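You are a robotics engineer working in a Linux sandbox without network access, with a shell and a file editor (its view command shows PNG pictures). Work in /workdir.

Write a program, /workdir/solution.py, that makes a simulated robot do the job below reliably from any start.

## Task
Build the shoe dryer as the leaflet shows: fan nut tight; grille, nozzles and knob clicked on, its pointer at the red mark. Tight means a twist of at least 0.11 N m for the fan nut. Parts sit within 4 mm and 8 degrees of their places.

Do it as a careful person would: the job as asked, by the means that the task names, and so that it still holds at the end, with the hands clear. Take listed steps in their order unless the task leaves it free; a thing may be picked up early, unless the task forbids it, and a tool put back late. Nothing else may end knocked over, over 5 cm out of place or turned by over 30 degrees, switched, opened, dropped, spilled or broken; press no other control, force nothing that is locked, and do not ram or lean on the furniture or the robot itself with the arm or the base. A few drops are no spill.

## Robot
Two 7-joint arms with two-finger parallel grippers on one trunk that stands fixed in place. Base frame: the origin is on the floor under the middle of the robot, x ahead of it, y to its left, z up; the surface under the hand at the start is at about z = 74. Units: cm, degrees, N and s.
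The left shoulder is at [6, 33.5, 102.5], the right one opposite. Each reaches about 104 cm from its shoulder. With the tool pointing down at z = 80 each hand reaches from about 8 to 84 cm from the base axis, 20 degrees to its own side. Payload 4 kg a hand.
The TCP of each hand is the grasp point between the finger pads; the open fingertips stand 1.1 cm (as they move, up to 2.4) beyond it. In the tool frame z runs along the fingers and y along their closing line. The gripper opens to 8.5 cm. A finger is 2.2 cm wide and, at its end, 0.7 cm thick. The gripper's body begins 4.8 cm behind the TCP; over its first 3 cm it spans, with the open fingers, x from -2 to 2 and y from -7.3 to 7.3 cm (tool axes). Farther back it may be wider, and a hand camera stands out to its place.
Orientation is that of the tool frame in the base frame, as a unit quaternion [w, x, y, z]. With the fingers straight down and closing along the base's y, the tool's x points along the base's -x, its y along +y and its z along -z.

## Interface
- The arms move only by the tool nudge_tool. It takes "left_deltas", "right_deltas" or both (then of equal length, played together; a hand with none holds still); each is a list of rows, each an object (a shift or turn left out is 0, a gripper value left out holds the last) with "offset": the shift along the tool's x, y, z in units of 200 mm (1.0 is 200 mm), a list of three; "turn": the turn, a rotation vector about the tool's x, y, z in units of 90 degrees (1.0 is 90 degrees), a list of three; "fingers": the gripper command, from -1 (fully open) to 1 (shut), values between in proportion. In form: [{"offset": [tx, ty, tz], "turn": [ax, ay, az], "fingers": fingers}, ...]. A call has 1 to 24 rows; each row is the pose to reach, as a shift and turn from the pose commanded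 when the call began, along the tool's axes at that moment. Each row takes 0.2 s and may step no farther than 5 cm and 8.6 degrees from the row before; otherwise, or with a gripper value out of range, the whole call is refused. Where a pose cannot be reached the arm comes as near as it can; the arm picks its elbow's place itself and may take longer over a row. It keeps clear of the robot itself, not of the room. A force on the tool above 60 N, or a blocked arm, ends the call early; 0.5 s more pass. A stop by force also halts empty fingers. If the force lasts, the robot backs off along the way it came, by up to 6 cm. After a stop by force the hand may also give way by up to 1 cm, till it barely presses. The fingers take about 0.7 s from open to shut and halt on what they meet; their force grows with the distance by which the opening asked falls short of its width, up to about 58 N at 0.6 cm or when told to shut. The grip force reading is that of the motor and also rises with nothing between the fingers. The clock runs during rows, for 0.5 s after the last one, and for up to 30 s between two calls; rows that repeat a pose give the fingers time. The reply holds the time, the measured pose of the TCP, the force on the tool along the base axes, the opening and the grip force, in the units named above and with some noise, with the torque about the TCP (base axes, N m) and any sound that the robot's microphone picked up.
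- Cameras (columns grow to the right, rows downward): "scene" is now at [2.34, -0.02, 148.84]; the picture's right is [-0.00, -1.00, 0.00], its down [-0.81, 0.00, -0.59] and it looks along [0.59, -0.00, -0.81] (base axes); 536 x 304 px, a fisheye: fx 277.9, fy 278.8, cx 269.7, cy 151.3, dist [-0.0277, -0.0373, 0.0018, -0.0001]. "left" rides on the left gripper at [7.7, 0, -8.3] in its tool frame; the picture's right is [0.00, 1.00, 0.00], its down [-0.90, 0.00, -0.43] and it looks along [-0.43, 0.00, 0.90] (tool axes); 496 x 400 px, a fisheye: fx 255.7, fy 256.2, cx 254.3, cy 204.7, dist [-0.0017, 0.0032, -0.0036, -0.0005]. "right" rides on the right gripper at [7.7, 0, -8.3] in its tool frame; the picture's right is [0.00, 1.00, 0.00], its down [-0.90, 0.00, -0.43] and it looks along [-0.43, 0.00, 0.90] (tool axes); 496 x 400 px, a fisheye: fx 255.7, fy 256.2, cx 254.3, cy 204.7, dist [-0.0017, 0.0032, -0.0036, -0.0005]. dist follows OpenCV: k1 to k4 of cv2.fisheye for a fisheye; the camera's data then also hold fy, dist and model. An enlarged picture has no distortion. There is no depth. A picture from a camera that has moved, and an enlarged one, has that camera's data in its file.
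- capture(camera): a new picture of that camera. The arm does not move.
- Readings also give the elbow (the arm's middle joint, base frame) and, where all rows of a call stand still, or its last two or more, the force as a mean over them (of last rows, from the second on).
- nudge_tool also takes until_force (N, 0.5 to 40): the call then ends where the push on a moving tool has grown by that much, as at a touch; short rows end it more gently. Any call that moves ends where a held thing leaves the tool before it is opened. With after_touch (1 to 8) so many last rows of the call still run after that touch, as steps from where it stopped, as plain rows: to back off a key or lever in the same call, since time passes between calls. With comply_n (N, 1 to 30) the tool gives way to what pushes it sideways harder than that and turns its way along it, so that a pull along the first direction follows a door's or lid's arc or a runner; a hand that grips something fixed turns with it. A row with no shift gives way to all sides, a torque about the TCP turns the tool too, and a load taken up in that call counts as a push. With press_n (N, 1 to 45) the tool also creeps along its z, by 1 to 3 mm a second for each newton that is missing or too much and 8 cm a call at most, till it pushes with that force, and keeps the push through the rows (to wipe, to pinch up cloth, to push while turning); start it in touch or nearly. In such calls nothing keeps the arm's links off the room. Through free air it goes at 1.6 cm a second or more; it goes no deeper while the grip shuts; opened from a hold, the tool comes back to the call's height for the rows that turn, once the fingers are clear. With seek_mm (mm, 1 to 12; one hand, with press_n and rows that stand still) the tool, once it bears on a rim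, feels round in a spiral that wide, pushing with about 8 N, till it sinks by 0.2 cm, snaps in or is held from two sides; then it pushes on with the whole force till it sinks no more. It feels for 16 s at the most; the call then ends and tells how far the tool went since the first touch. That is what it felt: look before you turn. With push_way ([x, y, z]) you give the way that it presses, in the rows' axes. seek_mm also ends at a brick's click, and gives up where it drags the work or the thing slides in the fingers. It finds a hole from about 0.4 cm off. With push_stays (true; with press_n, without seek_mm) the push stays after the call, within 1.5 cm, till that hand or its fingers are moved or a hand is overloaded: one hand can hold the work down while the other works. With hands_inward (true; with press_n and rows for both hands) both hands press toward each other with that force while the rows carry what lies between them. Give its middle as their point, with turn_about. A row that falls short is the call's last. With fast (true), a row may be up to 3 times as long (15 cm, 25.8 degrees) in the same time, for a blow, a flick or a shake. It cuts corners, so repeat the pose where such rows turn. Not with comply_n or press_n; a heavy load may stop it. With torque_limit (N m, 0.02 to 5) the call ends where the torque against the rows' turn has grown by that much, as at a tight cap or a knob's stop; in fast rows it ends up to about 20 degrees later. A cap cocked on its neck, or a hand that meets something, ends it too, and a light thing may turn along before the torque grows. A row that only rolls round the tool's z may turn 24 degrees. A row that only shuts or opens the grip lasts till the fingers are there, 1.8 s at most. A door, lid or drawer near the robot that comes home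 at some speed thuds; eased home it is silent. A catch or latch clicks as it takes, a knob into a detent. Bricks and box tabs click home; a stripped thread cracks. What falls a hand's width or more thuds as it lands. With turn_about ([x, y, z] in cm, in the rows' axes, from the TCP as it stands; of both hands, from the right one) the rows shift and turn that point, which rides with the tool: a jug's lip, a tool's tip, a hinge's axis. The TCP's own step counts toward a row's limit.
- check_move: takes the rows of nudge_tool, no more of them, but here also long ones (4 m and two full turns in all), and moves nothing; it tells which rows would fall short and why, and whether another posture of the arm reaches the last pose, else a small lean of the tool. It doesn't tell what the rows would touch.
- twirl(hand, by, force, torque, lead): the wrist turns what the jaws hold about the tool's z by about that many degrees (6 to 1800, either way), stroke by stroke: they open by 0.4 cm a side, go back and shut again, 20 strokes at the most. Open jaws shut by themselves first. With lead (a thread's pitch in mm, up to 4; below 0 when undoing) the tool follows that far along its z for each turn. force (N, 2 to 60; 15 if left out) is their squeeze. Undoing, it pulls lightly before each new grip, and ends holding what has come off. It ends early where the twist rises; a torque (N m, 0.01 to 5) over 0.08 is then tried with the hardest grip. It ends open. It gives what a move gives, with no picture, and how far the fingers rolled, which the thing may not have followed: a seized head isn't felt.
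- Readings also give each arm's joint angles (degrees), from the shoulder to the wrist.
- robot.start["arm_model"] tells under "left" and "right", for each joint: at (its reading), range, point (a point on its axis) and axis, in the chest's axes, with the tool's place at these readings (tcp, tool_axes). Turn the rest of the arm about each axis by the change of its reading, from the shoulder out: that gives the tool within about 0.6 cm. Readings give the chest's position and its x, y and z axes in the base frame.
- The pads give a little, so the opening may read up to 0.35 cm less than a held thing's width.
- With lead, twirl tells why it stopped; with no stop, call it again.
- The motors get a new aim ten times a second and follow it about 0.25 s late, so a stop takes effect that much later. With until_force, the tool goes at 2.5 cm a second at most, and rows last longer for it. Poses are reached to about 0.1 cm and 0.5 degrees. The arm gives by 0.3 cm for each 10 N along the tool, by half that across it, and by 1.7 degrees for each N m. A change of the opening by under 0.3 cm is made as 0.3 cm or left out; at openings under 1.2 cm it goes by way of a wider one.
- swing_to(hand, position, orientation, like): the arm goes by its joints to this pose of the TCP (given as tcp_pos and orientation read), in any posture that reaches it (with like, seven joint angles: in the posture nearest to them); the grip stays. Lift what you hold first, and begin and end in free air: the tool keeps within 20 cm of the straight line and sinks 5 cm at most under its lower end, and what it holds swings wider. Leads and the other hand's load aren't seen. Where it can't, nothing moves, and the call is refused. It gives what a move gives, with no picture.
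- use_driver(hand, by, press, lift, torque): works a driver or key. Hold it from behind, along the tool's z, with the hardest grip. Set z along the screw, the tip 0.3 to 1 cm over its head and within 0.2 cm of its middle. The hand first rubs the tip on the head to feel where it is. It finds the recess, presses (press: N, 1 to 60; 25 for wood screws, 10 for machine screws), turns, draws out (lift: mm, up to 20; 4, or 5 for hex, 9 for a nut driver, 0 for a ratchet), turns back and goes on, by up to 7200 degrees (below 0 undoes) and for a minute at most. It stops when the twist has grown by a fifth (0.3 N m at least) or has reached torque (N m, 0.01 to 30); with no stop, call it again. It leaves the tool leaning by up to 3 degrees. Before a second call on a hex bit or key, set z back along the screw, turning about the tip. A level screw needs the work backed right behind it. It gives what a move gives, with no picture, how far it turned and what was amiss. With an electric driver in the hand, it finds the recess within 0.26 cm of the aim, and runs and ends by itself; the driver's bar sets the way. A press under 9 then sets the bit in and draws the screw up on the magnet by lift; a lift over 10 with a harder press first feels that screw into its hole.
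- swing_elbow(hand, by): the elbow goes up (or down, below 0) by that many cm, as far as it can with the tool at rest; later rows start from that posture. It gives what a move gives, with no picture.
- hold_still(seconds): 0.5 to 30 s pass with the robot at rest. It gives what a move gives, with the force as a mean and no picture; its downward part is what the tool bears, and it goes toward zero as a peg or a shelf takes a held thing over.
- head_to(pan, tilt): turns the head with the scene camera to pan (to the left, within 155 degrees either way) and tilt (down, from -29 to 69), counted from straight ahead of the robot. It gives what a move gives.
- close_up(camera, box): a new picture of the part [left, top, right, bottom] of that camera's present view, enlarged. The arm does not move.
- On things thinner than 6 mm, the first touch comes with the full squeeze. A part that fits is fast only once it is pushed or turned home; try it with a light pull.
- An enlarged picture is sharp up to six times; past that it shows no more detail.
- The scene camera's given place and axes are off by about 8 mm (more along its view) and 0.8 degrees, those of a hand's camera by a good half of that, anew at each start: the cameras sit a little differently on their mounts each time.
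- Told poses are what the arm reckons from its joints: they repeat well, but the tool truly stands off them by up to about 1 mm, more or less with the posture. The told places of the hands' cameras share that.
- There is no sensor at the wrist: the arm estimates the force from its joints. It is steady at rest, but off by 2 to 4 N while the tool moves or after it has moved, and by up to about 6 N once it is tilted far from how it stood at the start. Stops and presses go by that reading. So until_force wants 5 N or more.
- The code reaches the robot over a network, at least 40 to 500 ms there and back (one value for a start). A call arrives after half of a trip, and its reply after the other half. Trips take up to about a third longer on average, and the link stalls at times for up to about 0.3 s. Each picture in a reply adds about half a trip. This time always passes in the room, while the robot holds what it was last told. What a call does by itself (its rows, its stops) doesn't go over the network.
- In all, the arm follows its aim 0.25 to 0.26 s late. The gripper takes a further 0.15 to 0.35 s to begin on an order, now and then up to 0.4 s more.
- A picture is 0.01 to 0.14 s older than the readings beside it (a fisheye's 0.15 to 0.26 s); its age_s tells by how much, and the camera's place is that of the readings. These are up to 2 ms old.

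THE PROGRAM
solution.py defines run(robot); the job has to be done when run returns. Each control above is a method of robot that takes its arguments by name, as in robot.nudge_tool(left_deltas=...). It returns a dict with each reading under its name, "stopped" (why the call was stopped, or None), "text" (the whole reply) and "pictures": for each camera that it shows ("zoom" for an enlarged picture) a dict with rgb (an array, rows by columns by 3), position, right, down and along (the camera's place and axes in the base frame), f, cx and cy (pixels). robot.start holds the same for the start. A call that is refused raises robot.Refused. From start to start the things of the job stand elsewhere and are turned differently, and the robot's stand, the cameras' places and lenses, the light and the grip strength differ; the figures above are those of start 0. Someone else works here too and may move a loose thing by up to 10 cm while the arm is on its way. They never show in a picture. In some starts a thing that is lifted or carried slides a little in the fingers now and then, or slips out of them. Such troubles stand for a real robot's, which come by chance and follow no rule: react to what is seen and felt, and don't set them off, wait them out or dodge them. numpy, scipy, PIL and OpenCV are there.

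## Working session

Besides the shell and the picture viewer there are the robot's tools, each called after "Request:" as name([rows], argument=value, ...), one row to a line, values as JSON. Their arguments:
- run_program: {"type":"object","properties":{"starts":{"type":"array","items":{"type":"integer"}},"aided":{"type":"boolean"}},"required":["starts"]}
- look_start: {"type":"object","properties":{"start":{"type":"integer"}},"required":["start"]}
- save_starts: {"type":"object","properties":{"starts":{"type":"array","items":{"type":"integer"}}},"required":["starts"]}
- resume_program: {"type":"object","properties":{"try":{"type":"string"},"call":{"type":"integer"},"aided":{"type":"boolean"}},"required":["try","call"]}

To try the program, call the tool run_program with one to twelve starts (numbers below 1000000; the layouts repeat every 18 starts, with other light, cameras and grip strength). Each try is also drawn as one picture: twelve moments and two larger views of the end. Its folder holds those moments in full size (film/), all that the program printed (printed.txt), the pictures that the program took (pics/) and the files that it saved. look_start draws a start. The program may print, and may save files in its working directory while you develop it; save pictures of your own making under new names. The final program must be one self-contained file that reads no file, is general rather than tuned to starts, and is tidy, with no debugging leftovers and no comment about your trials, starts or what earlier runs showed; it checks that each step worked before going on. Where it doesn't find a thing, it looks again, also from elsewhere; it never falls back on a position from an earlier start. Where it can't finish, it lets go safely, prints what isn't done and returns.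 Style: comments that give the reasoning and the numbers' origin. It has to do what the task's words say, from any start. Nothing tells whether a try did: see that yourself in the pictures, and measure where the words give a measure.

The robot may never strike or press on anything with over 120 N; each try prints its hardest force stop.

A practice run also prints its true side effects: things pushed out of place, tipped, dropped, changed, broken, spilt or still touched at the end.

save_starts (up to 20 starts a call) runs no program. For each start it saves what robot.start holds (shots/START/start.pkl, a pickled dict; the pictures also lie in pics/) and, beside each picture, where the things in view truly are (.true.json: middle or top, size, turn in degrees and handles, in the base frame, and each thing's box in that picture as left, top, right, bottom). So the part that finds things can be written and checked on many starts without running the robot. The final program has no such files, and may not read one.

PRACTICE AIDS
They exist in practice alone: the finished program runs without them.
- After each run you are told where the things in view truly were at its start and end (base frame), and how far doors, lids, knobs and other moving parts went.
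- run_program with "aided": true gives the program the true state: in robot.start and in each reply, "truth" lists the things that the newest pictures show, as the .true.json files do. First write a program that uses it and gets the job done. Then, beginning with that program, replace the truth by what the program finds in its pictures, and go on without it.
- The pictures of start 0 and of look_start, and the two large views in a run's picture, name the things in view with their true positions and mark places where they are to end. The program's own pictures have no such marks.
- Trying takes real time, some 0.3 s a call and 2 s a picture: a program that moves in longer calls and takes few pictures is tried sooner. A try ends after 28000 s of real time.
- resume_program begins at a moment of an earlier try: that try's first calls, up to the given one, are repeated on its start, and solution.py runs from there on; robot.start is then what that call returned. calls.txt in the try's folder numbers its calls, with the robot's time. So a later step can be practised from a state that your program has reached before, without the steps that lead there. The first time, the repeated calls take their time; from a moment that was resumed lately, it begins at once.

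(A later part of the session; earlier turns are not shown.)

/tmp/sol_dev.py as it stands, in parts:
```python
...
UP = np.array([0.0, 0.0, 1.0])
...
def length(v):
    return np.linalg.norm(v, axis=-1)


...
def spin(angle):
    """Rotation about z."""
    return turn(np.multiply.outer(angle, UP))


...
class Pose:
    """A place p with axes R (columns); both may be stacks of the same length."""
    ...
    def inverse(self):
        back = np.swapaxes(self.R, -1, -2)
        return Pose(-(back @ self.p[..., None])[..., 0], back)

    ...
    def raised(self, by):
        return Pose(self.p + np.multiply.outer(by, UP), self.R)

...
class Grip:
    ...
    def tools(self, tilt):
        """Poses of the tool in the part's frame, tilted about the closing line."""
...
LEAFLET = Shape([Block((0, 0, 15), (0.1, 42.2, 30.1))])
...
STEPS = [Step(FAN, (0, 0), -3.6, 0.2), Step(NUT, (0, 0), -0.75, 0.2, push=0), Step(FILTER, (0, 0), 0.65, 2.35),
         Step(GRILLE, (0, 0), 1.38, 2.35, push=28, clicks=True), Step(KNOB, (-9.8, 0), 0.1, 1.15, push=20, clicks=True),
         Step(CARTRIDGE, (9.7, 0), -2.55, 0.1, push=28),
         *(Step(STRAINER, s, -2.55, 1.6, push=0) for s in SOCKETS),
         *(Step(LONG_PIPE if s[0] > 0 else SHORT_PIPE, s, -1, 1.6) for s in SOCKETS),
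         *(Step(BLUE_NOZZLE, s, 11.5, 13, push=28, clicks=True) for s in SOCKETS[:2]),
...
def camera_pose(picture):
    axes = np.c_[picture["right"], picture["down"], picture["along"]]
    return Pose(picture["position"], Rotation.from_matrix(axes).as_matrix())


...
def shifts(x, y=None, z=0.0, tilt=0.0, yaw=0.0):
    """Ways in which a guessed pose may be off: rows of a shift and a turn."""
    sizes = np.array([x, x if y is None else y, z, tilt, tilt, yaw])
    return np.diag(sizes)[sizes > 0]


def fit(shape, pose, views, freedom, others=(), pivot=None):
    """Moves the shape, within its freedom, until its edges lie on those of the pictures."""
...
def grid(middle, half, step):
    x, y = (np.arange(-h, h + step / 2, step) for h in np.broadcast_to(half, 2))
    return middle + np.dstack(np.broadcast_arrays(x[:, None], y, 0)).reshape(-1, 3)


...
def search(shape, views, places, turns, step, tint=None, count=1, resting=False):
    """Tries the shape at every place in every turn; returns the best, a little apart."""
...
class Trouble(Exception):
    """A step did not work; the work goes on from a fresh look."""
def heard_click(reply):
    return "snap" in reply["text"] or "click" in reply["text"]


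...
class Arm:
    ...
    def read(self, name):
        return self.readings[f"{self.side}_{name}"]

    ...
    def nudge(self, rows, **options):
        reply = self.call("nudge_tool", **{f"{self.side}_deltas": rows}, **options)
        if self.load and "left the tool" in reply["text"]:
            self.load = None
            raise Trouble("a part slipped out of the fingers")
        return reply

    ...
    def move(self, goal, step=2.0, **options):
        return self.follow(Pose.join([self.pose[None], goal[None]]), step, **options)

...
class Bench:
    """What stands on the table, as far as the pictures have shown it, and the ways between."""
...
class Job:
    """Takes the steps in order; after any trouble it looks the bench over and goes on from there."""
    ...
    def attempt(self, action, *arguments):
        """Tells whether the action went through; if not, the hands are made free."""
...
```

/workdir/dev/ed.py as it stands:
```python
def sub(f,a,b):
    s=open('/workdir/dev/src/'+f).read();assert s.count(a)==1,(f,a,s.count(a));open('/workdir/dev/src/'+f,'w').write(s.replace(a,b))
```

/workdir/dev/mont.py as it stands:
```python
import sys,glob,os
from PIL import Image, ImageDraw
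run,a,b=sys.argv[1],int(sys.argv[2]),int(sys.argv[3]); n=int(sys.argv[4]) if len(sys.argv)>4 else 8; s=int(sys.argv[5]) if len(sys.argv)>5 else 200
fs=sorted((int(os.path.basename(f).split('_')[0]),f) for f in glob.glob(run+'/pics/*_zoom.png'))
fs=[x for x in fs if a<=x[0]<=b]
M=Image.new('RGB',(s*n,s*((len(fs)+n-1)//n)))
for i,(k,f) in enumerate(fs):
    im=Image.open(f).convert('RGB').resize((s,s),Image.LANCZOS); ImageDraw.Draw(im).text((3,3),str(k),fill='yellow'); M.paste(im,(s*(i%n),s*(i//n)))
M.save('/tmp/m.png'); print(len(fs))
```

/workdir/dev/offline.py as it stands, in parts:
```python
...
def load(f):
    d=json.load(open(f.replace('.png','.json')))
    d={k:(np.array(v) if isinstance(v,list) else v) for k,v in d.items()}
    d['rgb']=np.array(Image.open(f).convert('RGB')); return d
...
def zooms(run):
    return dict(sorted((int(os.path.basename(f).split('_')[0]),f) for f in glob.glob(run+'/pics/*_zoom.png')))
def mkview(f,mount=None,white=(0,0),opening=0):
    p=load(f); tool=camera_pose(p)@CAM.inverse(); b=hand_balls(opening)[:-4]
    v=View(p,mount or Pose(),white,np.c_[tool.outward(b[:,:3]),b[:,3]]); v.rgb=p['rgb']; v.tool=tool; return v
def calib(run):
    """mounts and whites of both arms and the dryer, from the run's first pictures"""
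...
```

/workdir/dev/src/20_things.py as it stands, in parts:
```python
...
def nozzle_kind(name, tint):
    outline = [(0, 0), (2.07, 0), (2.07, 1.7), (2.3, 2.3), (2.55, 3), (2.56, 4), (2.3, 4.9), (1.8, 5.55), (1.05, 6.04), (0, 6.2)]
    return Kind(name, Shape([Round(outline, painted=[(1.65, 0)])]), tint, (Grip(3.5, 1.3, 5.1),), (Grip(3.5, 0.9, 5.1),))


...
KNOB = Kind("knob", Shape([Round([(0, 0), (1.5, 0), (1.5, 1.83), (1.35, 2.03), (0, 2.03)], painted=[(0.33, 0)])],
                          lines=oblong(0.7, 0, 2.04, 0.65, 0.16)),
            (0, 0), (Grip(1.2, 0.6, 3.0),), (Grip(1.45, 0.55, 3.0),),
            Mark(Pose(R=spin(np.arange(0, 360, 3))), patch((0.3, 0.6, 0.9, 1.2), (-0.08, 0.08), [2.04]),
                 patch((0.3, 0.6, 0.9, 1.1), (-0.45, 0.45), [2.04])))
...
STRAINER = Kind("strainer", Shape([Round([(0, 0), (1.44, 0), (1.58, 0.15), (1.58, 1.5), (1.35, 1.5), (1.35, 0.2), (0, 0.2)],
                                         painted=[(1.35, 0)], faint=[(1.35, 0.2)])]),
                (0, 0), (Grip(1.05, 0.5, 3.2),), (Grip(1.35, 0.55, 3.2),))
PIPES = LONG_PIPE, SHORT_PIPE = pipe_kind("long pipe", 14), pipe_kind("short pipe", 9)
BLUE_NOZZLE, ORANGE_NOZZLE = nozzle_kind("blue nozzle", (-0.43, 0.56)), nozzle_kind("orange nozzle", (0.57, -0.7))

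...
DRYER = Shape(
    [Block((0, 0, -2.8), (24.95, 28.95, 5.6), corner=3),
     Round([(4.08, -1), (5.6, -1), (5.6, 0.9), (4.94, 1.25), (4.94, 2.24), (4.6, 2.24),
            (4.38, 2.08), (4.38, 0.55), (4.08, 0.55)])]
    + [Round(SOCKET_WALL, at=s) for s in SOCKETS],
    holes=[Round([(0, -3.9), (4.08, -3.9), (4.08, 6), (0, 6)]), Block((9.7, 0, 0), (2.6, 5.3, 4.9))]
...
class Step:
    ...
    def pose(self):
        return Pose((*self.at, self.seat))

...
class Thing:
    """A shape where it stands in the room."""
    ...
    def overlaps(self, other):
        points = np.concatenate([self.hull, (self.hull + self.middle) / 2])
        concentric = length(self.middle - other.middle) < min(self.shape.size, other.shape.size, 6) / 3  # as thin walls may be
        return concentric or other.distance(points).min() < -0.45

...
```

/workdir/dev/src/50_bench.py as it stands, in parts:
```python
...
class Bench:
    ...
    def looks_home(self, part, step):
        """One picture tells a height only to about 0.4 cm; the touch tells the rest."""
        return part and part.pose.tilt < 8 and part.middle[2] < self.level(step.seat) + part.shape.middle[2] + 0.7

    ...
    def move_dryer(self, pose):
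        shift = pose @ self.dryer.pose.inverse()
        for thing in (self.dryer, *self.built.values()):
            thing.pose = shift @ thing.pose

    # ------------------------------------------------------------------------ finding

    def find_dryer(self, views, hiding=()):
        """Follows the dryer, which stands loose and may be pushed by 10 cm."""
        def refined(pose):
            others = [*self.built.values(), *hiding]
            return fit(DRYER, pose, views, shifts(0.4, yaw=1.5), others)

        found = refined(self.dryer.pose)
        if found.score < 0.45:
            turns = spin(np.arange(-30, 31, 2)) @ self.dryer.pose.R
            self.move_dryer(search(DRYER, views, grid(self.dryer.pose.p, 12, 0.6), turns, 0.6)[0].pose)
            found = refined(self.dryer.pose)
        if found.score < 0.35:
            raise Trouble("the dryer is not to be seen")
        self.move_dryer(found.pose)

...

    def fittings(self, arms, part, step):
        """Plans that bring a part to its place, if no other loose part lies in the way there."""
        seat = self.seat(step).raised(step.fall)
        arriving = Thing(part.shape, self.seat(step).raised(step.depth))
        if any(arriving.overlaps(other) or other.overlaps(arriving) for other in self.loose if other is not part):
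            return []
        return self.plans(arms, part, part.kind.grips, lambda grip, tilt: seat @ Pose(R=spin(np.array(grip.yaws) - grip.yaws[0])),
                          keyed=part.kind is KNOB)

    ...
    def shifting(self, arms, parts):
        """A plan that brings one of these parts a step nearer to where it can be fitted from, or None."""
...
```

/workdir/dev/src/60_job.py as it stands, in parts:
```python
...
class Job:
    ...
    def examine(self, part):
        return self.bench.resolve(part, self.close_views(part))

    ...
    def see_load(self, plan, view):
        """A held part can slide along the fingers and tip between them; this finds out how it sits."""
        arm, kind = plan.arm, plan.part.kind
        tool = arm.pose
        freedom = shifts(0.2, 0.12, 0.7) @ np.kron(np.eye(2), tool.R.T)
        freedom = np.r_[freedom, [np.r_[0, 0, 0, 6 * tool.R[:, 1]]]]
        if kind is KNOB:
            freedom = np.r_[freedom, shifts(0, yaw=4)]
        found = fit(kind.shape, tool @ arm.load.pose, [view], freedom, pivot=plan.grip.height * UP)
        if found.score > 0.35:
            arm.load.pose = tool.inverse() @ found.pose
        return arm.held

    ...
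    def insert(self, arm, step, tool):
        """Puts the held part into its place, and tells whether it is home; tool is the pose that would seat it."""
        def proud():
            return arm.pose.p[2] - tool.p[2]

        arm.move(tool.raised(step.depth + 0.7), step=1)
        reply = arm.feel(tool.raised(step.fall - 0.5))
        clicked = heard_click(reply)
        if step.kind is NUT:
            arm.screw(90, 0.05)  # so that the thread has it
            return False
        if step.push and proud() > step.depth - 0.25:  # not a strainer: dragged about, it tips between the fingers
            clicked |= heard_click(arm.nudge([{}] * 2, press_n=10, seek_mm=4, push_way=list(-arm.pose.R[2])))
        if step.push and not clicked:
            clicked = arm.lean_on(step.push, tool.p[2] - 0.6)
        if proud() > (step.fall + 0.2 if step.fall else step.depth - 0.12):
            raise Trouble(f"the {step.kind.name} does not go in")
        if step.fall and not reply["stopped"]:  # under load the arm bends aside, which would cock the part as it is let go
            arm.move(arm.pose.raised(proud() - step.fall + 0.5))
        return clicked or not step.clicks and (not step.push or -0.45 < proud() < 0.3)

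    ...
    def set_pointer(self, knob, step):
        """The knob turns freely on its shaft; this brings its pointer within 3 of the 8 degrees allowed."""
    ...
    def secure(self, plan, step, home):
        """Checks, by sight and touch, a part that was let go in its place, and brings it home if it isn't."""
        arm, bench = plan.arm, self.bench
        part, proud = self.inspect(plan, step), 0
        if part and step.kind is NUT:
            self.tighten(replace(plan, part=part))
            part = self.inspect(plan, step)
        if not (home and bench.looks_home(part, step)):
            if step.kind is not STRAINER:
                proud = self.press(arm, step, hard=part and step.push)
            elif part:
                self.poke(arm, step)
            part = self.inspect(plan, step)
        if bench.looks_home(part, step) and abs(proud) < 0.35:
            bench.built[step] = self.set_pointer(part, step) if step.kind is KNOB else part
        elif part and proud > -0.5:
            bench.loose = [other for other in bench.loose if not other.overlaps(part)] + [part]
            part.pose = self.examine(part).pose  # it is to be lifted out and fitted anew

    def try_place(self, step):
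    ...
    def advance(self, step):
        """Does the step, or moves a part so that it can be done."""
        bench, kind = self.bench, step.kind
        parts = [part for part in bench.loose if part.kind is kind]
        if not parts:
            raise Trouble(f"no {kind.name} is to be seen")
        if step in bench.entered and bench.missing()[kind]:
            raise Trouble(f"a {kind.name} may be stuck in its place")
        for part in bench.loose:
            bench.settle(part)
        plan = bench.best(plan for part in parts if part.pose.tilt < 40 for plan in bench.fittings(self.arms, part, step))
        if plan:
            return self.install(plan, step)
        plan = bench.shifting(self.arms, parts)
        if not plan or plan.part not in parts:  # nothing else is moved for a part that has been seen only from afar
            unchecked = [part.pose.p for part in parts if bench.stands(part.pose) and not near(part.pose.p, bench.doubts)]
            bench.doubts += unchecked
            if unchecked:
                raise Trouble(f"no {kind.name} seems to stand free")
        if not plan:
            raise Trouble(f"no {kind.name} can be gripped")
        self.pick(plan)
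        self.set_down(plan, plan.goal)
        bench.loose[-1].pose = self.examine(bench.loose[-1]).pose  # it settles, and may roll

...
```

```bash
cd /workdir; grep -n "find_dryer\|hiding\|BLUE_NOZZLE" dev/src/*.py | cut -c1-150; cp -r dev/src dev/src_d; python3 - <<'E'
import sys; sys.path.insert(0,'dev')
from ed import sub
sub('50_bench.py','''        shift = pose @ self.dryer.pose.inverse()
        for thing in (self.dryer, *self.built.values()):
            thing.pose = shift @ thing.pose
''','''        shift = pose @ self.dryer.pose.inverse()
        for part in self.built.values():
            part.pose = shift @ part.pose
        self.dryer.pose = pose  # not by way of the shift, which would triple the rounding errors each time
''')
sub('50_bench.py','''    def find_dryer(self, views, hiding=()):
        """Follows the dryer, which stands loose and may be pushed by 10 cm."""
        def refined(pose):
            others = [*self.built.values(), *hiding]
            return fit(DRYER, pose, views, shifts(0.4, yaw=1.5), others)

        found = refined(self.dryer.pose)
        if found.score < 0.45:
            turns = spin(np.arange(-30, 31, 2)) @ self.dryer.pose.R
            self.move_dryer(search(DRYER, views, grid(self.dryer.pose.p, 12, 0.6), turns, 0.6)[0].pose)
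            found = refined(self.dryer.pose)
        if found.score < 0.35:
            raise Trouble("the dryer is not to be seen")
''','''    def find_dryer(self, views):
        """Follows the dryer, which stands loose and may be pushed by 10 cm."""
        def refined(pose):
            self.move_dryer(pose)  # with the fitted parts, which hide some of it
            return fit(DRYER, pose, views, shifts(0.4, yaw=1.5), self.built.values())

        last = self.dryer.pose
        found = refined(last)
        if found.score < 0.45:
            rough = search(DRYER, views, grid(last.p, 12, 0.6), spin(np.arange(-30, 31, 2)) @ last.R, 0.6)[0]
            found = max(found, refined(rough.pose), key=lambda f: f.score)
        if found.score < 0.35:
            self.move_dryer(last)
            raise Trouble("the dryer is not to be seen")
''')
sub('50_bench.py','''    def fittings(self, arms, part, step):
        """Plans that bring a part to its place, if no other loose part lies in the way there."""
        seat = self.seat(step).raised(step.fall)
        arriving = Thing(part.shape, self.seat(step).raised(step.depth))
        if any(arriving.overlaps(other) or other.overlaps(arriving) for other in self.loose if other is not part):
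            return []
''','''    def in_the_way(self, step):
        """The loose parts that lie in or on the step's place."""
        arriving = Thing(step.kind.shape, self.seat(step).raised(step.depth))
        return [part for part in self.loose if arriving.overlaps(part) or part.overlaps(arriving)]

    def fittings(self, arms, part, step):
        """Plans that bring a part to its place, if nothing else lies there; a cocked nozzle is first levelled on the board."""
        if any(other is not part or other.kind in NOZZLES for other in self.in_the_way(step)):
            return []
        seat = self.seat(step).raised(step.fall)
''')
sub('20_things.py','''BLUE_NOZZLE, ORANGE_NOZZLE = nozzle_kind(''','''NOZZLES = BLUE_NOZZLE, ORANGE_NOZZLE = nozzle_kind(''')
sub('60_job.py','''        freedom = np.r_[freedom, [np.r_[0, 0, 0, 6 * tool.R[:, 1]]]]
''','''        tipping = 2 if kind in NOZZLES else 6  # a ball's outline fits almost any tilt
        freedom = np.r_[freedom, [np.r_[0, 0, 0, tipping * tool.R[:, 1]]]]
''')
sub('60_job.py','''            clicked |= heard_click(arm.nudge([{}] * 2, press_n=10, seek_mm=4, push_way=list(-arm.pose.R[2])))
''','''            reply = arm.nudge([{}] * 2, press_n=10, seek_mm=4, push_way=list(-arm.pose.R[2]))
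            clicked |= heard_click(reply)
            if not clicked and "it sank and" not in reply["text"]:  # a push would only cock it on the rim
                raise Trouble(f"the {step.kind.name} does not find its way in")
''')
sub('60_job.py','''        if bench.looks_home(part, step) and abs(proud) < 0.35:
            bench.built[step] = self.set_pointer(part, step) if step.kind is KNOB else part
        elif part and proud > -0.5:
            bench.loose = [other for other in bench.loose if not other.overlaps(part)] + [part]
            part.pose = self.examine(part).pose  # it is to be lifted out and fitted anew
''','''        if proud < -0.5 or not part and step.kind is STRAINER:  # neither felt nor seen
            return
        there = part or Thing(step.kind.shape, bench.seat(step).raised(proud), step.kind)
        bench.loose = [other for other in bench.loose if not other.overlaps(there)]
        if bench.looks_home(part, step) and abs(proud) < 0.35:
            bench.built[step] = self.set_pointer(part, step) if step.kind is KNOB else part
            return
        bench.loose.append(there)  # it is to be lifted out and fitted anew
        found = self.examine(there)
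        there.pose = found.pose
        if not part and found.score < 0.58:
            bench.loose.remove(there)
''')
sub('60_job.py','''        plan = bench.shifting(self.arms, parts)
''','''        parts = bench.in_the_way(step) or parts
        plan = bench.shifting(self.arms, parts)
''')
E
cat dev/mk.sh; cat dev/drops.py | head -60; cat /tmp/cal_039_start2034.pkl | wc -c
```

```text
dev/src/20_things.py:100:BLUE_NOZZLE, ORANGE_NOZZLE = nozzle_kind("blue nozzle", (-0.43, 0.56)), nozzle_kind("orange nozzle", (0.57, -0.7))
dev/src/20_things.py:153:         *(Step(BLUE_NOZZLE, s, 11.5, 13, push=28, clicks=True) for s in SOCKETS[:2]),
dev/src/50_bench.py:88:    def find_dryer(self, views, hiding=()):
dev/src/50_bench.py:91:            others = [*self.built.values(), *hiding]
dev/src/60_job.py:98:        self.bench.find_dryer(views)
dev/src/60_job.py:110:            bench.find_dryer(views)
#!/bin/bash
# mk.sh [extra dev files...]: builds solution.py
cd /workdir; cat dev/src/*.py "$@" > solution.py; python3 -m pyflakes solution.py 2>/dev/null | head; python3 -c "import ast;ast.parse(open('solution.py').read())"; wc -l solution.py

# ======== development only: lets parts fall on purpose, to practise the recovery
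import os,zlib
_CAP=2300
_D={'left':0,'armed':False}
_nudge=Arm.nudge
def _nudge2(self,rows,**o):
    if _D['armed'] and self.load and len(rows)>7 and not o:
        _D['armed']=False;k=int(_D['rng'].integers(2,max(3,int(.8*len(rows))-2)));kind=self.load.kind
        rows=[dict(r,**({'fingers':1-min(self.width+2,8.5)/4.25} if i>=k else {})) for i,r in enumerate(rows[:k+3])]
        _nudge(self,rows);self.load=None;_D['fell']=kind
        raise Trouble('injected drop')
    return _nudge(self,rows,**o)
Arm.nudge=_nudge2
_install=Job.install
def _install2(self,plan,step):
    _D['armed']=_D['left']>0
    try: return _install(self,plan,step)
    finally: _D['armed']=False
Job.install=_install2
def _where(job,kind):
    b=job.bench;job.robot.capture(camera='scene')
    c=[t for t in _S['truth'] if t['name']==_NM[kind.name] and not any(p.kind is kind and length(p.middle-t['centre'])<1 for p in b.things())]
    return c[0] if len(c)==1 else None
def _work(self):
    rng=_D['rng']=np.random.default_rng(zlib.crc32(self.robot.start['pictures']['scene']['rgb'].tobytes()))
    if not any(self.attempt(self.begin) for _ in range(3)): return
    name,todo=_MENU[int(rng.integers(len(_MENU)))];L('MENU',name);bad=set()
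    for k,drops in todo:
        step=STEPS[k]
        if step.at in bad: continue
        _D['left']=drops;known=_D.get('known',True);tries=0
        while tries<6 and step not in self.bench.built:
            tries+=1;_D['fell']=None
            known=known or self.attempt(self.survey,step)
            if known and step not in self.bench.built: known=self.attempt(self.advance,step)
            if _D['fell']:
                tries=0;_D['left']-=1;t=_where(self,step.kind)
                easy=t and t['tilt']<2 and abs(t['foot_top_z'][0]-74.9)<.15
                L('DROP',step.kind.name,t and (t['centre'],t['tilt'],t['foot_top_z']),'easy' if easy else 'HARD')
                if easy:
                    R=spin(t['yaw']+90);self.bench.loose.append(Thing(step.kind.shape,Pose(np.array(t['centre'])-step.kind.shape.middle,R).at_height(self.bench.level(BOARD)),step.kind));known=True
                else: _D['left']=0
        _D['known']=known
        L('RESULT',k,step.kind.name,'ok' if step in self.bench.built else 'FAILED')
        if step not in self.bench.built:
            bad.add(step.at);_D['known']=False
Job.work=_work
_MENU=[('front',[(0,1),(1,6),(2,3),(3,3),(4,6),(5,2)]),
       ('knob on',[(2,0),(3,0),(4,6),(5,3),(6,4),(7,4),(8,4),(9,4)])]
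881
```

```bash
cd /workdir; python3 - <<'E'
import pickle,numpy as np
d=pickle.load(open('/tmp/cal_039_start2034.pkl','rb'))
t=lambda x:np.asarray(x).tolist()
open('dev/resume.py','w').write(f'''
# ======== development only: takes up the work from a recorded moment
_CAL={[((t(m[0]),t(m[1])),t(w)) for m,w in d[0]]!r}
_DRY={(t(d[1][0]),t(d[1][1]))!r}
_CARD={[(t(a),t(b)) for a,b in d[2]]!r}
_CAP=2600
_init=Job.__init__
def _init2(self,robot):
    st=dict(robot.start); st['pictures']={{s:robot.capture(camera=s)['pictures'][s] for s in('left','right')}}
    st.update({{k:v for k,v in robot.hold_still(seconds=0.5).items() if k!='pictures'}})
    robot.start=st; _init(self,robot)
Job.__init__=_init2
def _work(self):
    b=self.bench=Bench(Pose(*_DRY).raised(0)@Pose((0.14,0,0)),[Thing(LEAFLET,Pose(*c)) for c in _CARD])
    for arm,(m,w) in zip(self.arms,_CAL): arm.mount,arm.white=Pose(*m),np.array(w)
    for s in STEPS[:15]: b.built[s]=Thing(s.kind.shape,b.seat(s),s.kind)
    if _ENTERED: b.entered.add(STEPS[15])
    for arm in self.arms:
        if arm.pose.p[2]>96 and length((arm.pose.p-b.dryer.pose.p)[:2])<20: arm.move(arm.pose.raised(4))
    for step in STEPS[15:]:
        known=step is not STEPS[15]
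        for _ in range(5):
            known = known or self.attempt(self.survey, step)
            if known and step not in self.bench.built:
                known = self.attempt(self.advance, step)
            if step in self.bench.built: break
        else: return
Job.work=_work
_aim=Job.aim; _OFF=[]
def _aim2(self,plan,step):
    tool=_aim(self,plan,step)
    return Pose(tool.p+_OFF.pop(),tool.R) if _OFF else tool
Job.aim=_aim2
''')
open('/tmp/r1.py','w').write('_ENTERED=True\n')
open('/tmp/r2.py','w').write('_ENTERED=False\n_OFF+=[np.array([0.6,0.5,0])]\n')
E
dev/mk.sh dev/hooks.py dev/resume.py /tmp/r1.py; sed -n '336,356p' runs/039_start2034/calls.txt | awk '{printf "%s:%s:%s  ", $1,$2,$4}'
```

```text
1940 solution.py
336:818.5:nudge_tool  337:819.5:nudge_tool  338:820.6:nudge_tool  339:821.7:nudge_tool  340:822.8:nudge_tool  341:823.9:nudge_tool  342:825.0:nudge_tool  343:826.5:nudge_tool  344:828.6:nudge_tool  345:828.8:close_up  346:830.8:nudge_tool  347:834.0:nudge_tool  348:837.7:nudge_tool  349:837.9:close_up  350:839.0:nudge_tool  351:843.3:nudge_tool  352:845.5:nudge_tool  353:846.8:nudge_tool  354:851.1:nudge_tool  355:851.4:close_up  356:854.1:nudge_tool  
```

Request:
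resume_program(try="039_start2034", call=378, aided=true)

```text
start 2034: the program ran to its end; ended at 1785 s after 307 calls; force stops 0; side effects: none; picture: runs/040_start2034/film.png
truly, at the start (base frame, cm): fan wheel middle [65.2, -33.7, 76.3], turned -180.0 degrees; dust filter middle [54.5, -31.0, 75.9], turned -90.0 degrees; scent cartridge middle [41.8, -28.1, 77.4], turned 73.0 degrees; lint strainer middle [47.5, 14.0, 75.6], turned -90.0 degrees; long air pipe middle [67.5, 35.0, 81.9], turned -90.0 degrees; lint strainer middle [47.5, 21.0, 75.6], turned -90.0 degrees; long air pipe middle [67.5, 21.0, 81.9], turned -90.0 degrees; lint strainer middle [47.5, 28.0, 75.6], turned -90.0 degrees; short air pipe middle [67.5, 14.0, 79.4], turned -90.0 degrees; lint strainer middle [47.5, 35.0, 75.6], turned -90.0 degrees; short air pipe middle [67.5, 28.0, 79.4], turned -90.0 degrees; fan nut middle [37.8, -40.0, 75.5], turned -140.0 degrees; fan grille middle [64.5, -46.7, 76.7], turned -111.0 degrees; timer knob middle [46.8, -44.6, 75.9], turned 7.0 degrees; blue shoe nozzle middle [57.0, 14.0, 78.0], turned -90.0 degrees; blue shoe nozzle middle [57.0, 29.0, 78.0], turned -90.0 degrees
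truly, at the end (base frame, cm): dust filter middle [59.1, -7.0, 82.1], turned -62.0 degrees; scent cartridge middle [68.8, -7.0, 80.4], turned 90.0 degrees; lint strainer middle [67.5, 3.9, 78.6], turned 1.0 degrees; long air pipe middle [55.3, 11.8, 76.6], turned 72.0 degrees; long air pipe middle [67.6, -17.8, 86.4], turned -150.0 degrees; short air pipe middle [50.7, 3.9, 83.9], turned -75.0 degrees; short air pipe middle [50.7, -17.8, 83.9], turned -136.0 degrees; fan grille middle [59.1, -7.0, 83.6], turned -66.0 degrees; timer knob middle [49.3, -7.0, 81.5], turned -90.0 degrees; blue shoe nozzle middle [67.6, -17.8, 95.0], turned -135.0 degrees; blue shoe nozzle middle [100.5, -1.4, 77.1], turned -74.0 degrees; orange shoe nozzle middle [57.0, 36.5, 78.0], turned -90.0 degrees; orange shoe nozzle middle [57.0, 21.5, 78.0], turned -90.0 degrees
Trouble: the blue nozzle is not home.
Trouble: no blue nozzle is to be seen.
Trouble: no blue nozzle is to be seen.
Trouble: no blue nozzle is to be seen.
Not done: 1 x blue nozzle not fitted, 2 x orange nozzle not fitted.
```

```bash
cd /workdir; cp dev/final_d.py solution.py; grep -v "  fit identify" runs/040_start2034/log.txt | cut -c1-230 | head -70
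```

```text
[23 929s]   fit refined dryer score 0.66 shown 0.31 n 1483 moved [-0.0, 0.0, 0.0] [0.0, 0.0, -0.0] [59.11, -7.01, 80.43]
[23 929s]  try_place
[26 940s]   inspect None
[29 945s]     nudge_tool {'until_force': 9} z 101.11 F [0.7, 1.3, 2.0] stopped in row 9 (left hand): the force on the tool changed by as much as was asked; the commanded pose now li
[30 948s]   pressed proud 0.38
[31 948s]   inspect None
[31 948s]  examine blue nozzle [67.6, 3.8, 95.4] tilt 0
[38 963s]  examined [68.5, 3.3, 95.7] score 0.78 tilt 19 err[-0.02, -0.04, 0.04] truetilt 20
[38 963s] survey: missing [] dryer [59.11, -7.01, 80.43] -0.05 odd [('blue nozzle', [68.5, 3.3, 95.7], 19, 'err[-0.02, -0.04, 0.04] truetilt 20')]
[38 963s] == step 15 blue nozzle
[38 963s]  plan right tilt 28 merit -2.8 from [67.6, 3.8, 92.8] ptilt 19 to [46.6, 30.0, 74.9]
[42 978s]   fit pick blue nozzle score 0.90 shown 1.00 n 252 moved [0.02, -0.0, 0.03] [-0.0, -0.0, -1.5] err[-0.01, -0.07, 0.07] truetilt 20
[45 985s]   gripped 5.05
[45 985s]  set_down at [46.6, 30.0, 74.9] tilt 0
[49 992s]   fit see_load blue nozzle score 0.81 shown 0.88 n 218 moved [-0.05, 0.06, 0.06] [-0.3, 0.0, 0.0] err[-0.06, 0.03, 0.23] truetilt 8
[51 996s]     nudge_tool {'until_force': 6} z 79.85 F [2.4, -1.2, 0.6] stopped in row 7 (right hand): the force on the tool changed by as much as was asked; the commanded pose now l
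[52 997s]     nudge_tool {'until_force': 6} z 79.85 F [1.7, -1.2, 0.4] stopped in row 2 (right hand): the force on the tool changed by as much as was asked; the commanded pose now l
[54 1001s]  examine blue nozzle [46.6, 30.0, 78.4] tilt 0
[63 1020s]  examined [46.8, 29.5, 78.1] score 0.72 tilt 1 err[0.02, 0.01, 0.13] truetilt 0
[63 1020s] == step 15 blue nozzle
[63 1020s]  plan left tilt 19 merit 0.1 from [46.8, 29.5, 74.9] ptilt 1 to [67.6, 3.8, 91.9]
[66 1029s]   fit pick blue nozzle score 0.89 shown 1.00 n 255 moved [0.06, -0.03, 0.05] [0.0, 0.0, 0.0] err[0.08, -0.02, 0.09] truetilt 0
[66 1029s]   fit pick blue nozzle score 0.34 shown 1.00 n 527 moved [-0.06, 0.05, -0.01] [0.0, 0.0, 0.0] err[0.02, 0.03, 0.09] truetilt 0
[69 1037s]   gripped 4.99
[72 1043s]   fit see_load blue nozzle score 0.66 shown 1.00 n 165 moved [0.0, -0.03, 0.02] [0.0, 0.0, 0.0] err[0.01, -0.03, 0.18] truetilt 1
[72 1043s]   fit aim dryer score 0.62 shown 0.26 n 243 moved [0.01, -0.02, 0.0] [0.0, 0.0, 0.1] [59.13, -7.03, 80.43]
[72 1043s]   fit aim long pipe score 0.34 shown 0.46 n 80 moved [0.0, 0.0, 0.0] [-0.4, 0.4, -0.0] err[12.36, -7.97, 9.82] truetilt 88
[76 1050s]   leaned gap -0.60 click False lastF [0.2, -0.8, 1.9]
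[76 1050s]   inserted gap -0.60 xy [0.04, 0.02] home False
[77 1052s]     nudge_tool {} z 95.77 F [-0.2, 0.8, 1.0] heard: thud, thud
[79 1054s]   inspect None
[83 1062s]   pressed proud -0.91
[84 1062s]   inspect None
[84 1062s] TROUBLE Trouble the blue nozzle is not home ['advance', 'install']
[104 1093s]   fit refined dryer score 0.70 shown 0.31 n 1469 moved [-0.02, 0.02, 0.0] [0.0, 0.0, -0.1] [59.1, -7.01, 80.43]
[104 1093s]  try_place
[107 1103s]   inspect None
[111 1111s]   pressed proud -0.85
[112 1111s]   inspect None
[119 1127s]  examine blue nozzle [62.5, -52.2, 77.0] tilt 86
[127 1149s]  examined [60.5, -54.2, 76.6] score 0.00 tilt 0 err[-7.08, -36.44, -18.4] truetilt 0
[127 1149s]  examine blue nozzle [58.3, -59.1, 78.0] tilt 53
[134 1193s]  examined [58.2, -59.3, 77.9] score 0.00 tilt 52 err[-9.38, -41.49, -17.06] truetilt 0
[134 1193s] survey: missing ['blue nozzle'] dryer [59.1, -7.01, 80.43] -0.04 odd []
[134 1193s] survey: missing ['blue nozzle'] dryer [59.1, -7.01, 80.43] -0.04 odd []
[154 1260s]   fit refined dryer score 0.68 shown 0.27 n 2447 moved [0.01, -0.0, 0.0] [0.0, 0.0, 0.0] [59.11, -7.01, 80.43]
[154 1260s] survey: missing ['blue nozzle'] dryer [59.11, -7.01, 80.43] -0.04 odd []
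[154 1260s] == step 15 blue nozzle
[154 1260s] TROUBLE Trouble no blue nozzle is to be seen ['advance']
[175 1324s]   fit refined dryer score 0.70 shown 0.31 n 1477 moved [0.01, -0.01, 0.0] [0.0, 0.0, 0.1] [59.12, -7.03, 80.43]
[175 1324s]  try_place
[178 1334s]   inspect None
[182 1342s]   pressed proud -0.96
[183 1342s]   inspect None
[190 1358s]  examine blue nozzle [63.0, -67.6, 77.4] tilt 122
[198 1408s]  examined [60.9, -69.3, 76.6] score 0.00 tilt 1 err[-6.73, -51.48, -18.42] truetilt 0
[198 1408s] survey: missing ['blue nozzle'] dryer [59.12, -7.03, 80.43] 0.02 odd []
[198 1408s] survey: missing ['blue nozzle'] dryer [59.12, -7.03, 80.43] 0.02 odd []
[220 1477s]   fit refined dryer score 0.68 shown 0.27 n 2464 moved [0.0, 0.01, 0.0] [0.0, 0.0, -0.0] [59.12, -7.02, 80.43]
[220 1477s] survey: missing ['blue nozzle'] dryer [59.12, -7.02, 80.43] -0.01 odd []
[220 1477s] == step 15 blue nozzle
[220 1477s] TROUBLE Trouble no blue nozzle is to be seen ['advance']
[241 1542s]   fit refined dryer score 0.70 shown 0.31 n 1490 moved [-0.0, 0.01, 0.0] [0.0, 0.0, -0.0] [59.12, -7.01, 80.43]
[241 1542s]  try_place
[244 1551s]   inspect None
[248 1559s]   pressed proud -0.89
[249 1559s]   inspect None
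[256 1575s]  examine blue nozzle [61.3, -51.5, 77.2] tilt 86
[263 1590s]  examined [59.4, -53.6, 76.7] score 0.00 tilt 1 err[-8.18, -35.8, -18.35] truetilt 0
[263 1590s]  examine blue nozzle [57.3, -62.0, 77.5] tilt 139
```

View /workdir/runs/040_start2034/film.png

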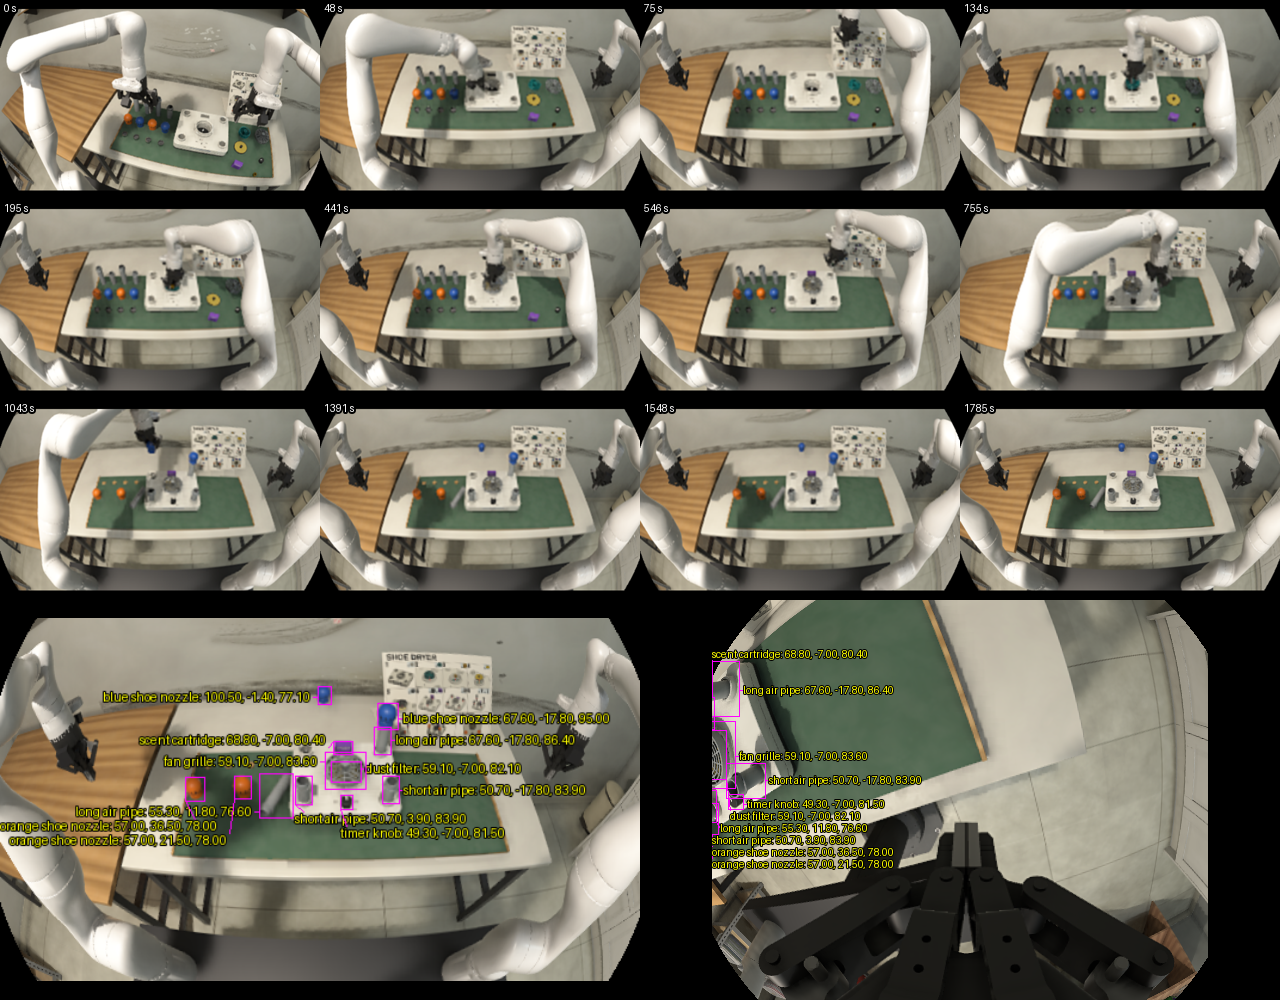

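```bash
cd /workdir; grep -H "fit aim .* pipe" runs/0{1,2,3}*/log.txt | python3 -c "
import sys,re,numpy as np
R=[(float(m[2]),int(m[4]),l.split('/')[1],m[1]) for l in sys.stdin if (m:=re.search(r'aim (\w+) pipe score ([\d.]+) shown ([\d.]+) n (\d+)',l))]
s=np.array([r[0] for r in R]); print(len(s),np.percentile(s,[0,1,5,25,50,90]).round(2)); print(sorted(R)[:8]); print(sorted(r[1] for r in R)[:10])
"; python3 dev/mont.py runs/040_start2034 0 470 6 250; ls runs/040_start2034/pics | grep zoom.png | head -30 | tr '\n' ' '
```

```text
129 [0.45 0.6  0.63 0.69 0.72 0.76]
[(0.45, 92, '025_start1024', 'short'), (0.6, 118, '025_start1017', 'short'), (0.6, 119, '025_start1024', 'long'), (0.61, 101, '018_start14', 'short'), (0.61, 105, '035_start1025', 'long'), (0.62, 77, '014_start12', 'long'), (0.63, 83, '014_start12', 'short'), (0.64, 116, '025_start1026', 'short')]
[37, 45, 46, 54, 56, 67, 67, 72, 73, 74]
15
420_zoom.png 427_zoom.png 429_zoom.png 431_zoom.png 433_zoom.png 437_zoom.png 439_zoom.png 441_zoom.png 443_zoom.png 447_zoom.png 452_zoom.png 454_zoom.png 456_zoom.png 459_zoom.png 463_zoom.png 471_zoom.png 480_zoom.png 482_zoom.png 485_zoom.png 488_zoom.png 495_zoom.png 502_zoom.png 507_zoom.png 511_zoom.png 513_zoom.png 515_zoom.png 517_zoom.png 521_zoom.png 523_zoom.png 525_zoom.png 
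```

```bash
cd /workdir; grep -B8 -A8 "aim short pipe score 0.45" runs/025_start1024/log.txt | cut -c1-200; cd dev; cat > t_pipe.py <<'E'
from offline import *
import offline
from multiprocessing import Pool
st,rec=pickle.load(open('../runs/038_start1004/rec.pkl','rb'))
w,x,y,z=st['left_orientation']; offline.CAM=Pose(st['left_tcp_pos'],Rotation.from_quat([x,y,z,w]).as_matrix()).inverse()@camera_pose(st['pictures']['left'])
R=pickle.load(open('/tmp/nz.pkl','rb'))
def one(x):
    run,k,tilt,_=x; arms,d,cards=calib(run); f=zooms(run)[k]; out=[]
    for a in (0,1):
        v=mkview(f,*arms[a],opening=5.1); tool=v.tool
        s=min(STEPS[14:],key=lambda s:length((d@s.pose).p[:2]-tool.p[:2]))
        pose=tool@s.kind.grips[0].tools(tilt)[0].inverse()
        fr=shifts(0.2,0.12,0.7)@np.kron(np.eye(2),tool.R.T)
        n=fit(s.kind.shape,pose,[v],np.r_[fr,[np.r_[0,0,0,2*tool.R[:,1]]]],pivot=3.5*UP); part=Thing(s.kind.shape,n.pose)
        built=[Thing(t.kind.shape,d@t.pose) for t in STEPS[:14] if t.at!=s.at or t.kind is STRAINER]
        fd=fit(DRYER,d,[v],shifts(0.4,yaw=0.3),[part,*built],s.pose.p)
        kind=LONG_PIPE if s.at[0]>0 else SHORT_PIPE
        p=fit(kind.shape,fd.pose@Pose((*s.at,-1)),[v],shifts(0.05,tilt=1),[part,*built],np.zeros(3))
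        out.append((n.score+fd.score,round(float(p.score),2),p.count,tilt,run[8:],k))
    return max(out)[1:]
with Pool(2) as p: S_=p.map(one,R)
print(len(S_),np.percentile([s[0] for s in S_],[0,2,10,50]).round(2)); print(sorted(S_)[:8])
E
timeout 550 python3 t_pipe.py
```

```text
[412 871s]   inspect proud -0.11
[412 871s] == step 16 orange nozzle
[412 871s]  plan right tilt 10 merit 1.6 from [52.0, 16.6, 75.0] ptilt 0 to [45.8, -22.6, 87.0]
[416 881s]   fit pick orange nozzle score 0.77 shown 1.00 n 260 moved [-0.15, -0.13, 0.01] [0.0, 0.0, 0.0] 
[416 881s]   fit pick orange nozzle score 0.31 shown 1.00 n 541 moved [-0.05, -0.08, -0.0] [0.0, 0.0, 0.0] 
[419 888s]   gripped 4.92
[423 895s]   fit see_load orange nozzle score 0.64 shown 0.97 n 171 moved [0.04, 0.1, 0.25] [0.6, -0.6, -0.0] 
[423 895s]   fit aim dryer score 0.63 shown 0.23 n 225 moved [-0.36, -0.25, 0.0] [0.0, 0.0, 0.1] [53.91, -12.0, 80.46]
[423 895s]   fit aim short pipe score 0.45 shown 0.60 n 92 moved [-0.0, -0.03, 0.0] [1.0, 0.1, -0.0] err[-0.19, 0.06, -0.0] truetilt 0
[425 900s]     nudge_tool {'until_force': 9} z 91.79 F [2.4, -0.6, -1.6] stopped in row 7 (right hand): the force on the tool changed by as much as was asked; the commanded pose now l
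[429 903s]     nudge_tool {} z 91.3 F [0.3, 0.5, 11.0] heard: snap
[430 904s]   leaned gap 0.34 click True lastF [0.3, 0.5, 11.0]
[430 904s]   inserted gap 0.34 xy [-0.02, 0.05] home True
[433 908s]   fit identify orange nozzle score 0.71 shown 1.00 n 236 moved [0.01, -0.01, -0.09] [0.0, 0.0, 0.0] 
[433 908s]   fit identify orange nozzle score 0.71 shown 1.00 n 236 moved [0.01, -0.01, -0.76] [0.0, 0.0, 0.0] 
[433 908s]   fit identify orange nozzle score 0.67 shown 1.00 n 239 moved [0.01, 0.01, -1.25] [0.0, 0.0, 0.0] 
[433 908s]   inspect proud -0.06
166 [0.45 0.58 0.62 0.7 ]
[(0.45, 117, 0, '030_start2019', 472), (0.52, 94, 10, '030_start2019', 426), (0.55, 121, 0, '036_start2021', 1010), (0.58, 111, 10, '026_start2003', 395), (0.59, 103, 10, '039_start2041', 535), (0.6, 116, 0, '030_start2011', 448), (0.6, 118, 0, '030_start2010', 442), (0.6, 121, 0, '036_start2024', 544)]
```

```bash
cd /workdir; cat > /tmp/ft.py <<'E'
import re,glob,pickle
from collections import Counter
C=Counter()
for f in sorted(glob.glob('runs/*/log.txt')):
    run=f.split('/')[1]
    if int(run[:3])<13: continue
    L=open(f).read().split('\n'); step=''; buf=None
    for l in L:
        if '== step' in l: step=l.split('step')[1].split(None,1)[1]
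        if 'fit aim dryer' in l: buf=[]
        elif buf is not None:
            if 'inserted' in l or 'TROUBLE' in l:
                felt=any("until_force" in b for b in buf)
                if 'inserted' in l:
                    C[step,felt]+=1
                    if not felt and re.search('nozzle|knob|grille',step): print(run,step,[b[:110] for b in buf if 'fit' not in b],l)
                buf=None
            else: buf.append(l)
print(sorted(C.items()))
E
python3 /tmp/ft.py
```

```text
017_start11 grille ['[138 467s]   leaned gap -0.02 click False lastF [-9.3, -5.5, 29.1]'] [138 467s]   inserted gap -0.02 xy [-0.03, -0.01] home False
017_start11 knob ['[170 515s]     nudge_tool {} z 83.68 F [-4.0, -7.4, 22.5] heard: snap', '[171 516s]   leaned gap -0.17 click True lastF [-4.0, -7.4, 22.5]'] [171 516s]   inserted gap -0.17 xy [0.17, -0.08] home True
017_start15 grille ['[129 421s]     nudge_tool {} z 86.47 F [-7.8, -6.9, 28.6] heard: snap', '[130 422s]   leaned gap -0.04 click True lastF [-7.8, -6.9, 28.6]'] [130 422s]   inserted gap -0.04 xy [-0.07, -0.0] home True
017_start17 grille ['[128 465s]     nudge_tool {} z 86.52 F [-9.6, -6.6, 30.1] heard: snap', '[129 467s]   leaned gap -0.03 click True lastF [-9.6, -6.6, 30.1]'] [129 467s]   inserted gap -0.03 xy [-0.02, 0.02] home True
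017_start5 grille ['[130 446s]   leaned gap 0.01 click False lastF [-6.8, -3.5, 29.1]'] [130 446s]   inserted gap 0.01 xy [-0.03, -0.01] home False
017_start7 grille ['[134 462s]     nudge_tool {} z 86.43 F [-9.4, -4.3, 24.1] heard: snap', '[135 463s]   leaned gap -0.11 click True lastF [-9.4, -4.3, 24.1]'] [135 463s]   inserted gap -0.11 xy [-0.05, 0.01] home True
017_start9 knob ['[150 459s]     nudge_tool {} z 83.7 F [-5.0, -5.6, 32.0] heard: snap', '[151 460s]   leaned gap -0.16 click True lastF [-5.0, -5.6, 32.0]'] [151 460s]   inserted gap -0.16 xy [0.03, 0.02] home True
019_start1002 grille ['[108 246s]     nudge_tool {} z 86.5 F [-5.7, -4.6, 24.2] heard: snap', '[109 247s]   leaned gap -0.01 click True lastF [-5.7, -4.6, 24.2]'] [109 247s]   inserted gap -0.01 xy [-0.0, 0.0] home True
019_start1007 grille ['[79 180s]   leaned gap 0.03 click False lastF [-8.7, -5.1, 28.2]'] [79 180s]   inserted gap 0.03 xy [0.02, 0.04] home False
020_start1011 grille ['[80 180s]     nudge_tool {} z 86.7 F [-11.6, -6.7, 27.4] heard: snap', '[81 181s]   leaned gap -0.02 click True lastF [-11.6, -6.7, 27.4]'] [81 181s]   inserted gap -0.02 xy [0.0, 0.04] home True
020_start1012 grille ['[80 202s]   leaned gap 0.03 click False lastF [-6.2, -4.8, 28.9]'] [80 202s]   inserted gap 0.03 xy [0.05, 0.05] home False
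020_start1013 grille ['[79 192s]     nudge_tool {} z 86.5 F [-4.7, -5.3, 21.9] heard: snap', '[80 193s]   leaned gap -0.05 click True lastF [-4.7, -5.3, 21.9]'] [80 193s]   inserted gap -0.05 xy [0.02, -0.01] home True
021_start1018 grille ['[129 456s]   leaned gap 0.05 click False lastF [-6.8, -3.6, 30.4]'] [129 456s]   inserted gap 0.05 xy [0.07, 0.06] home False
021_start1022 grille ['[157 505s]     nudge_tool {} z 86.41 F [-10.4, -6.6, 30.2] heard: snap', '[158 506s]   leaned gap -0.08 click True lastF [-10.4, -6.6, 30.2]'] [158 506s]   inserted gap -0.08 xy [-0.03, -0.01] home True
025_start1018 grille ['[158 495s]   leaned gap 0.05 click False lastF [-7.2, -4.8, 29.4]'] [158 495s]   inserted gap 0.05 xy [0.01, 0.02] home False
025_start1019 grille ['[138 459s]   leaned gap -0.03 click False lastF [-8.8, -4.0, 29.0]'] [138 459s]   inserted gap -0.03 xy [0.04, -0.0] home False
025_start1025 grille ['[129 421s]   leaned gap 0.03 click False lastF [-6.6, -8.1, 31.4]'] [129 421s]   inserted gap 0.03 xy [0.03, 0.03] home False
025_start1026 grille ['[130 421s]     nudge_tool {} z 86.57 F [-8.5, -4.9, 28.6] heard: snap', '[131 422s]   leaned gap -0.04 click True lastF [-8.5, -4.9, 28.6]'] [131 422s]   inserted gap -0.04 xy [0.01, 0.08] home True
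034_start1025 grille ['[133 432s]   leaned gap -0.01 click False lastF [-8.1, -7.6, 30.4]'] [133 432s]   inserted gap -0.01 xy [0.03, 0.02] home False
034_start2003 grille ['[131 424s]   leaned gap -0.02 click False lastF [-8.8, -6.6, 30.8]'] [131 424s]   inserted gap -0.02 xy [-0.01, 0.04] home False
035_start1025 grille ['[131 422s]   leaned gap 0.02 click False lastF [-6.7, -7.5, 28.8]'] [131 422s]   inserted gap 0.02 xy [0.01, 0.01] home False
037_start2021 grille ['[131 431s]     nudge_tool {} z 86.38 F [-7.9, -7.5, 29.0] heard: snap', '[132 432s]   leaned gap -0.07 click True lastF [-7.9, -7.5, 29.0]'] [132 432s]   inserted gap -0.07 xy [0.03, 0.06] home True
037_start2028 grille ['[131 458s]     nudge_tool {} z 86.42 F [-9.9, -5.6, 27.5] heard: snap', '[132 459s]   leaned gap -0.08 click True lastF [-9.9, -5.6, 27.5]'] [132 459s]   inserted gap -0.08 xy [-0.02, 0.03] home True
040_start2034 blue nozzle ['[76 1050s]   leaned gap -0.60 click False lastF [0.2, -0.8, 1.9]'] [76 1050s]   inserted gap -0.60 xy [0.04, 0.02] home False
[(('blue nozzle', False), 1), (('blue nozzle', True), 63), (('cartridge', True), 50), (('fan nut', False), 1), (('fan nut', True), 49), (('fan wheel', False), 8), (('fan wheel', True), 45), (('filter', False), 11), (('filter', True), 50), (('grille', False), 21), (('grille', True), 37), (('knob', False), 2), (('knob', True), 47), (('long pipe', False), 48), (('long pipe', True), 16), (('orange nozzle', True), 63), (('short pipe', False), 30), (('short pipe', True), 34), (('strainer', False), 153), (('strainer', True), 27)]
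```

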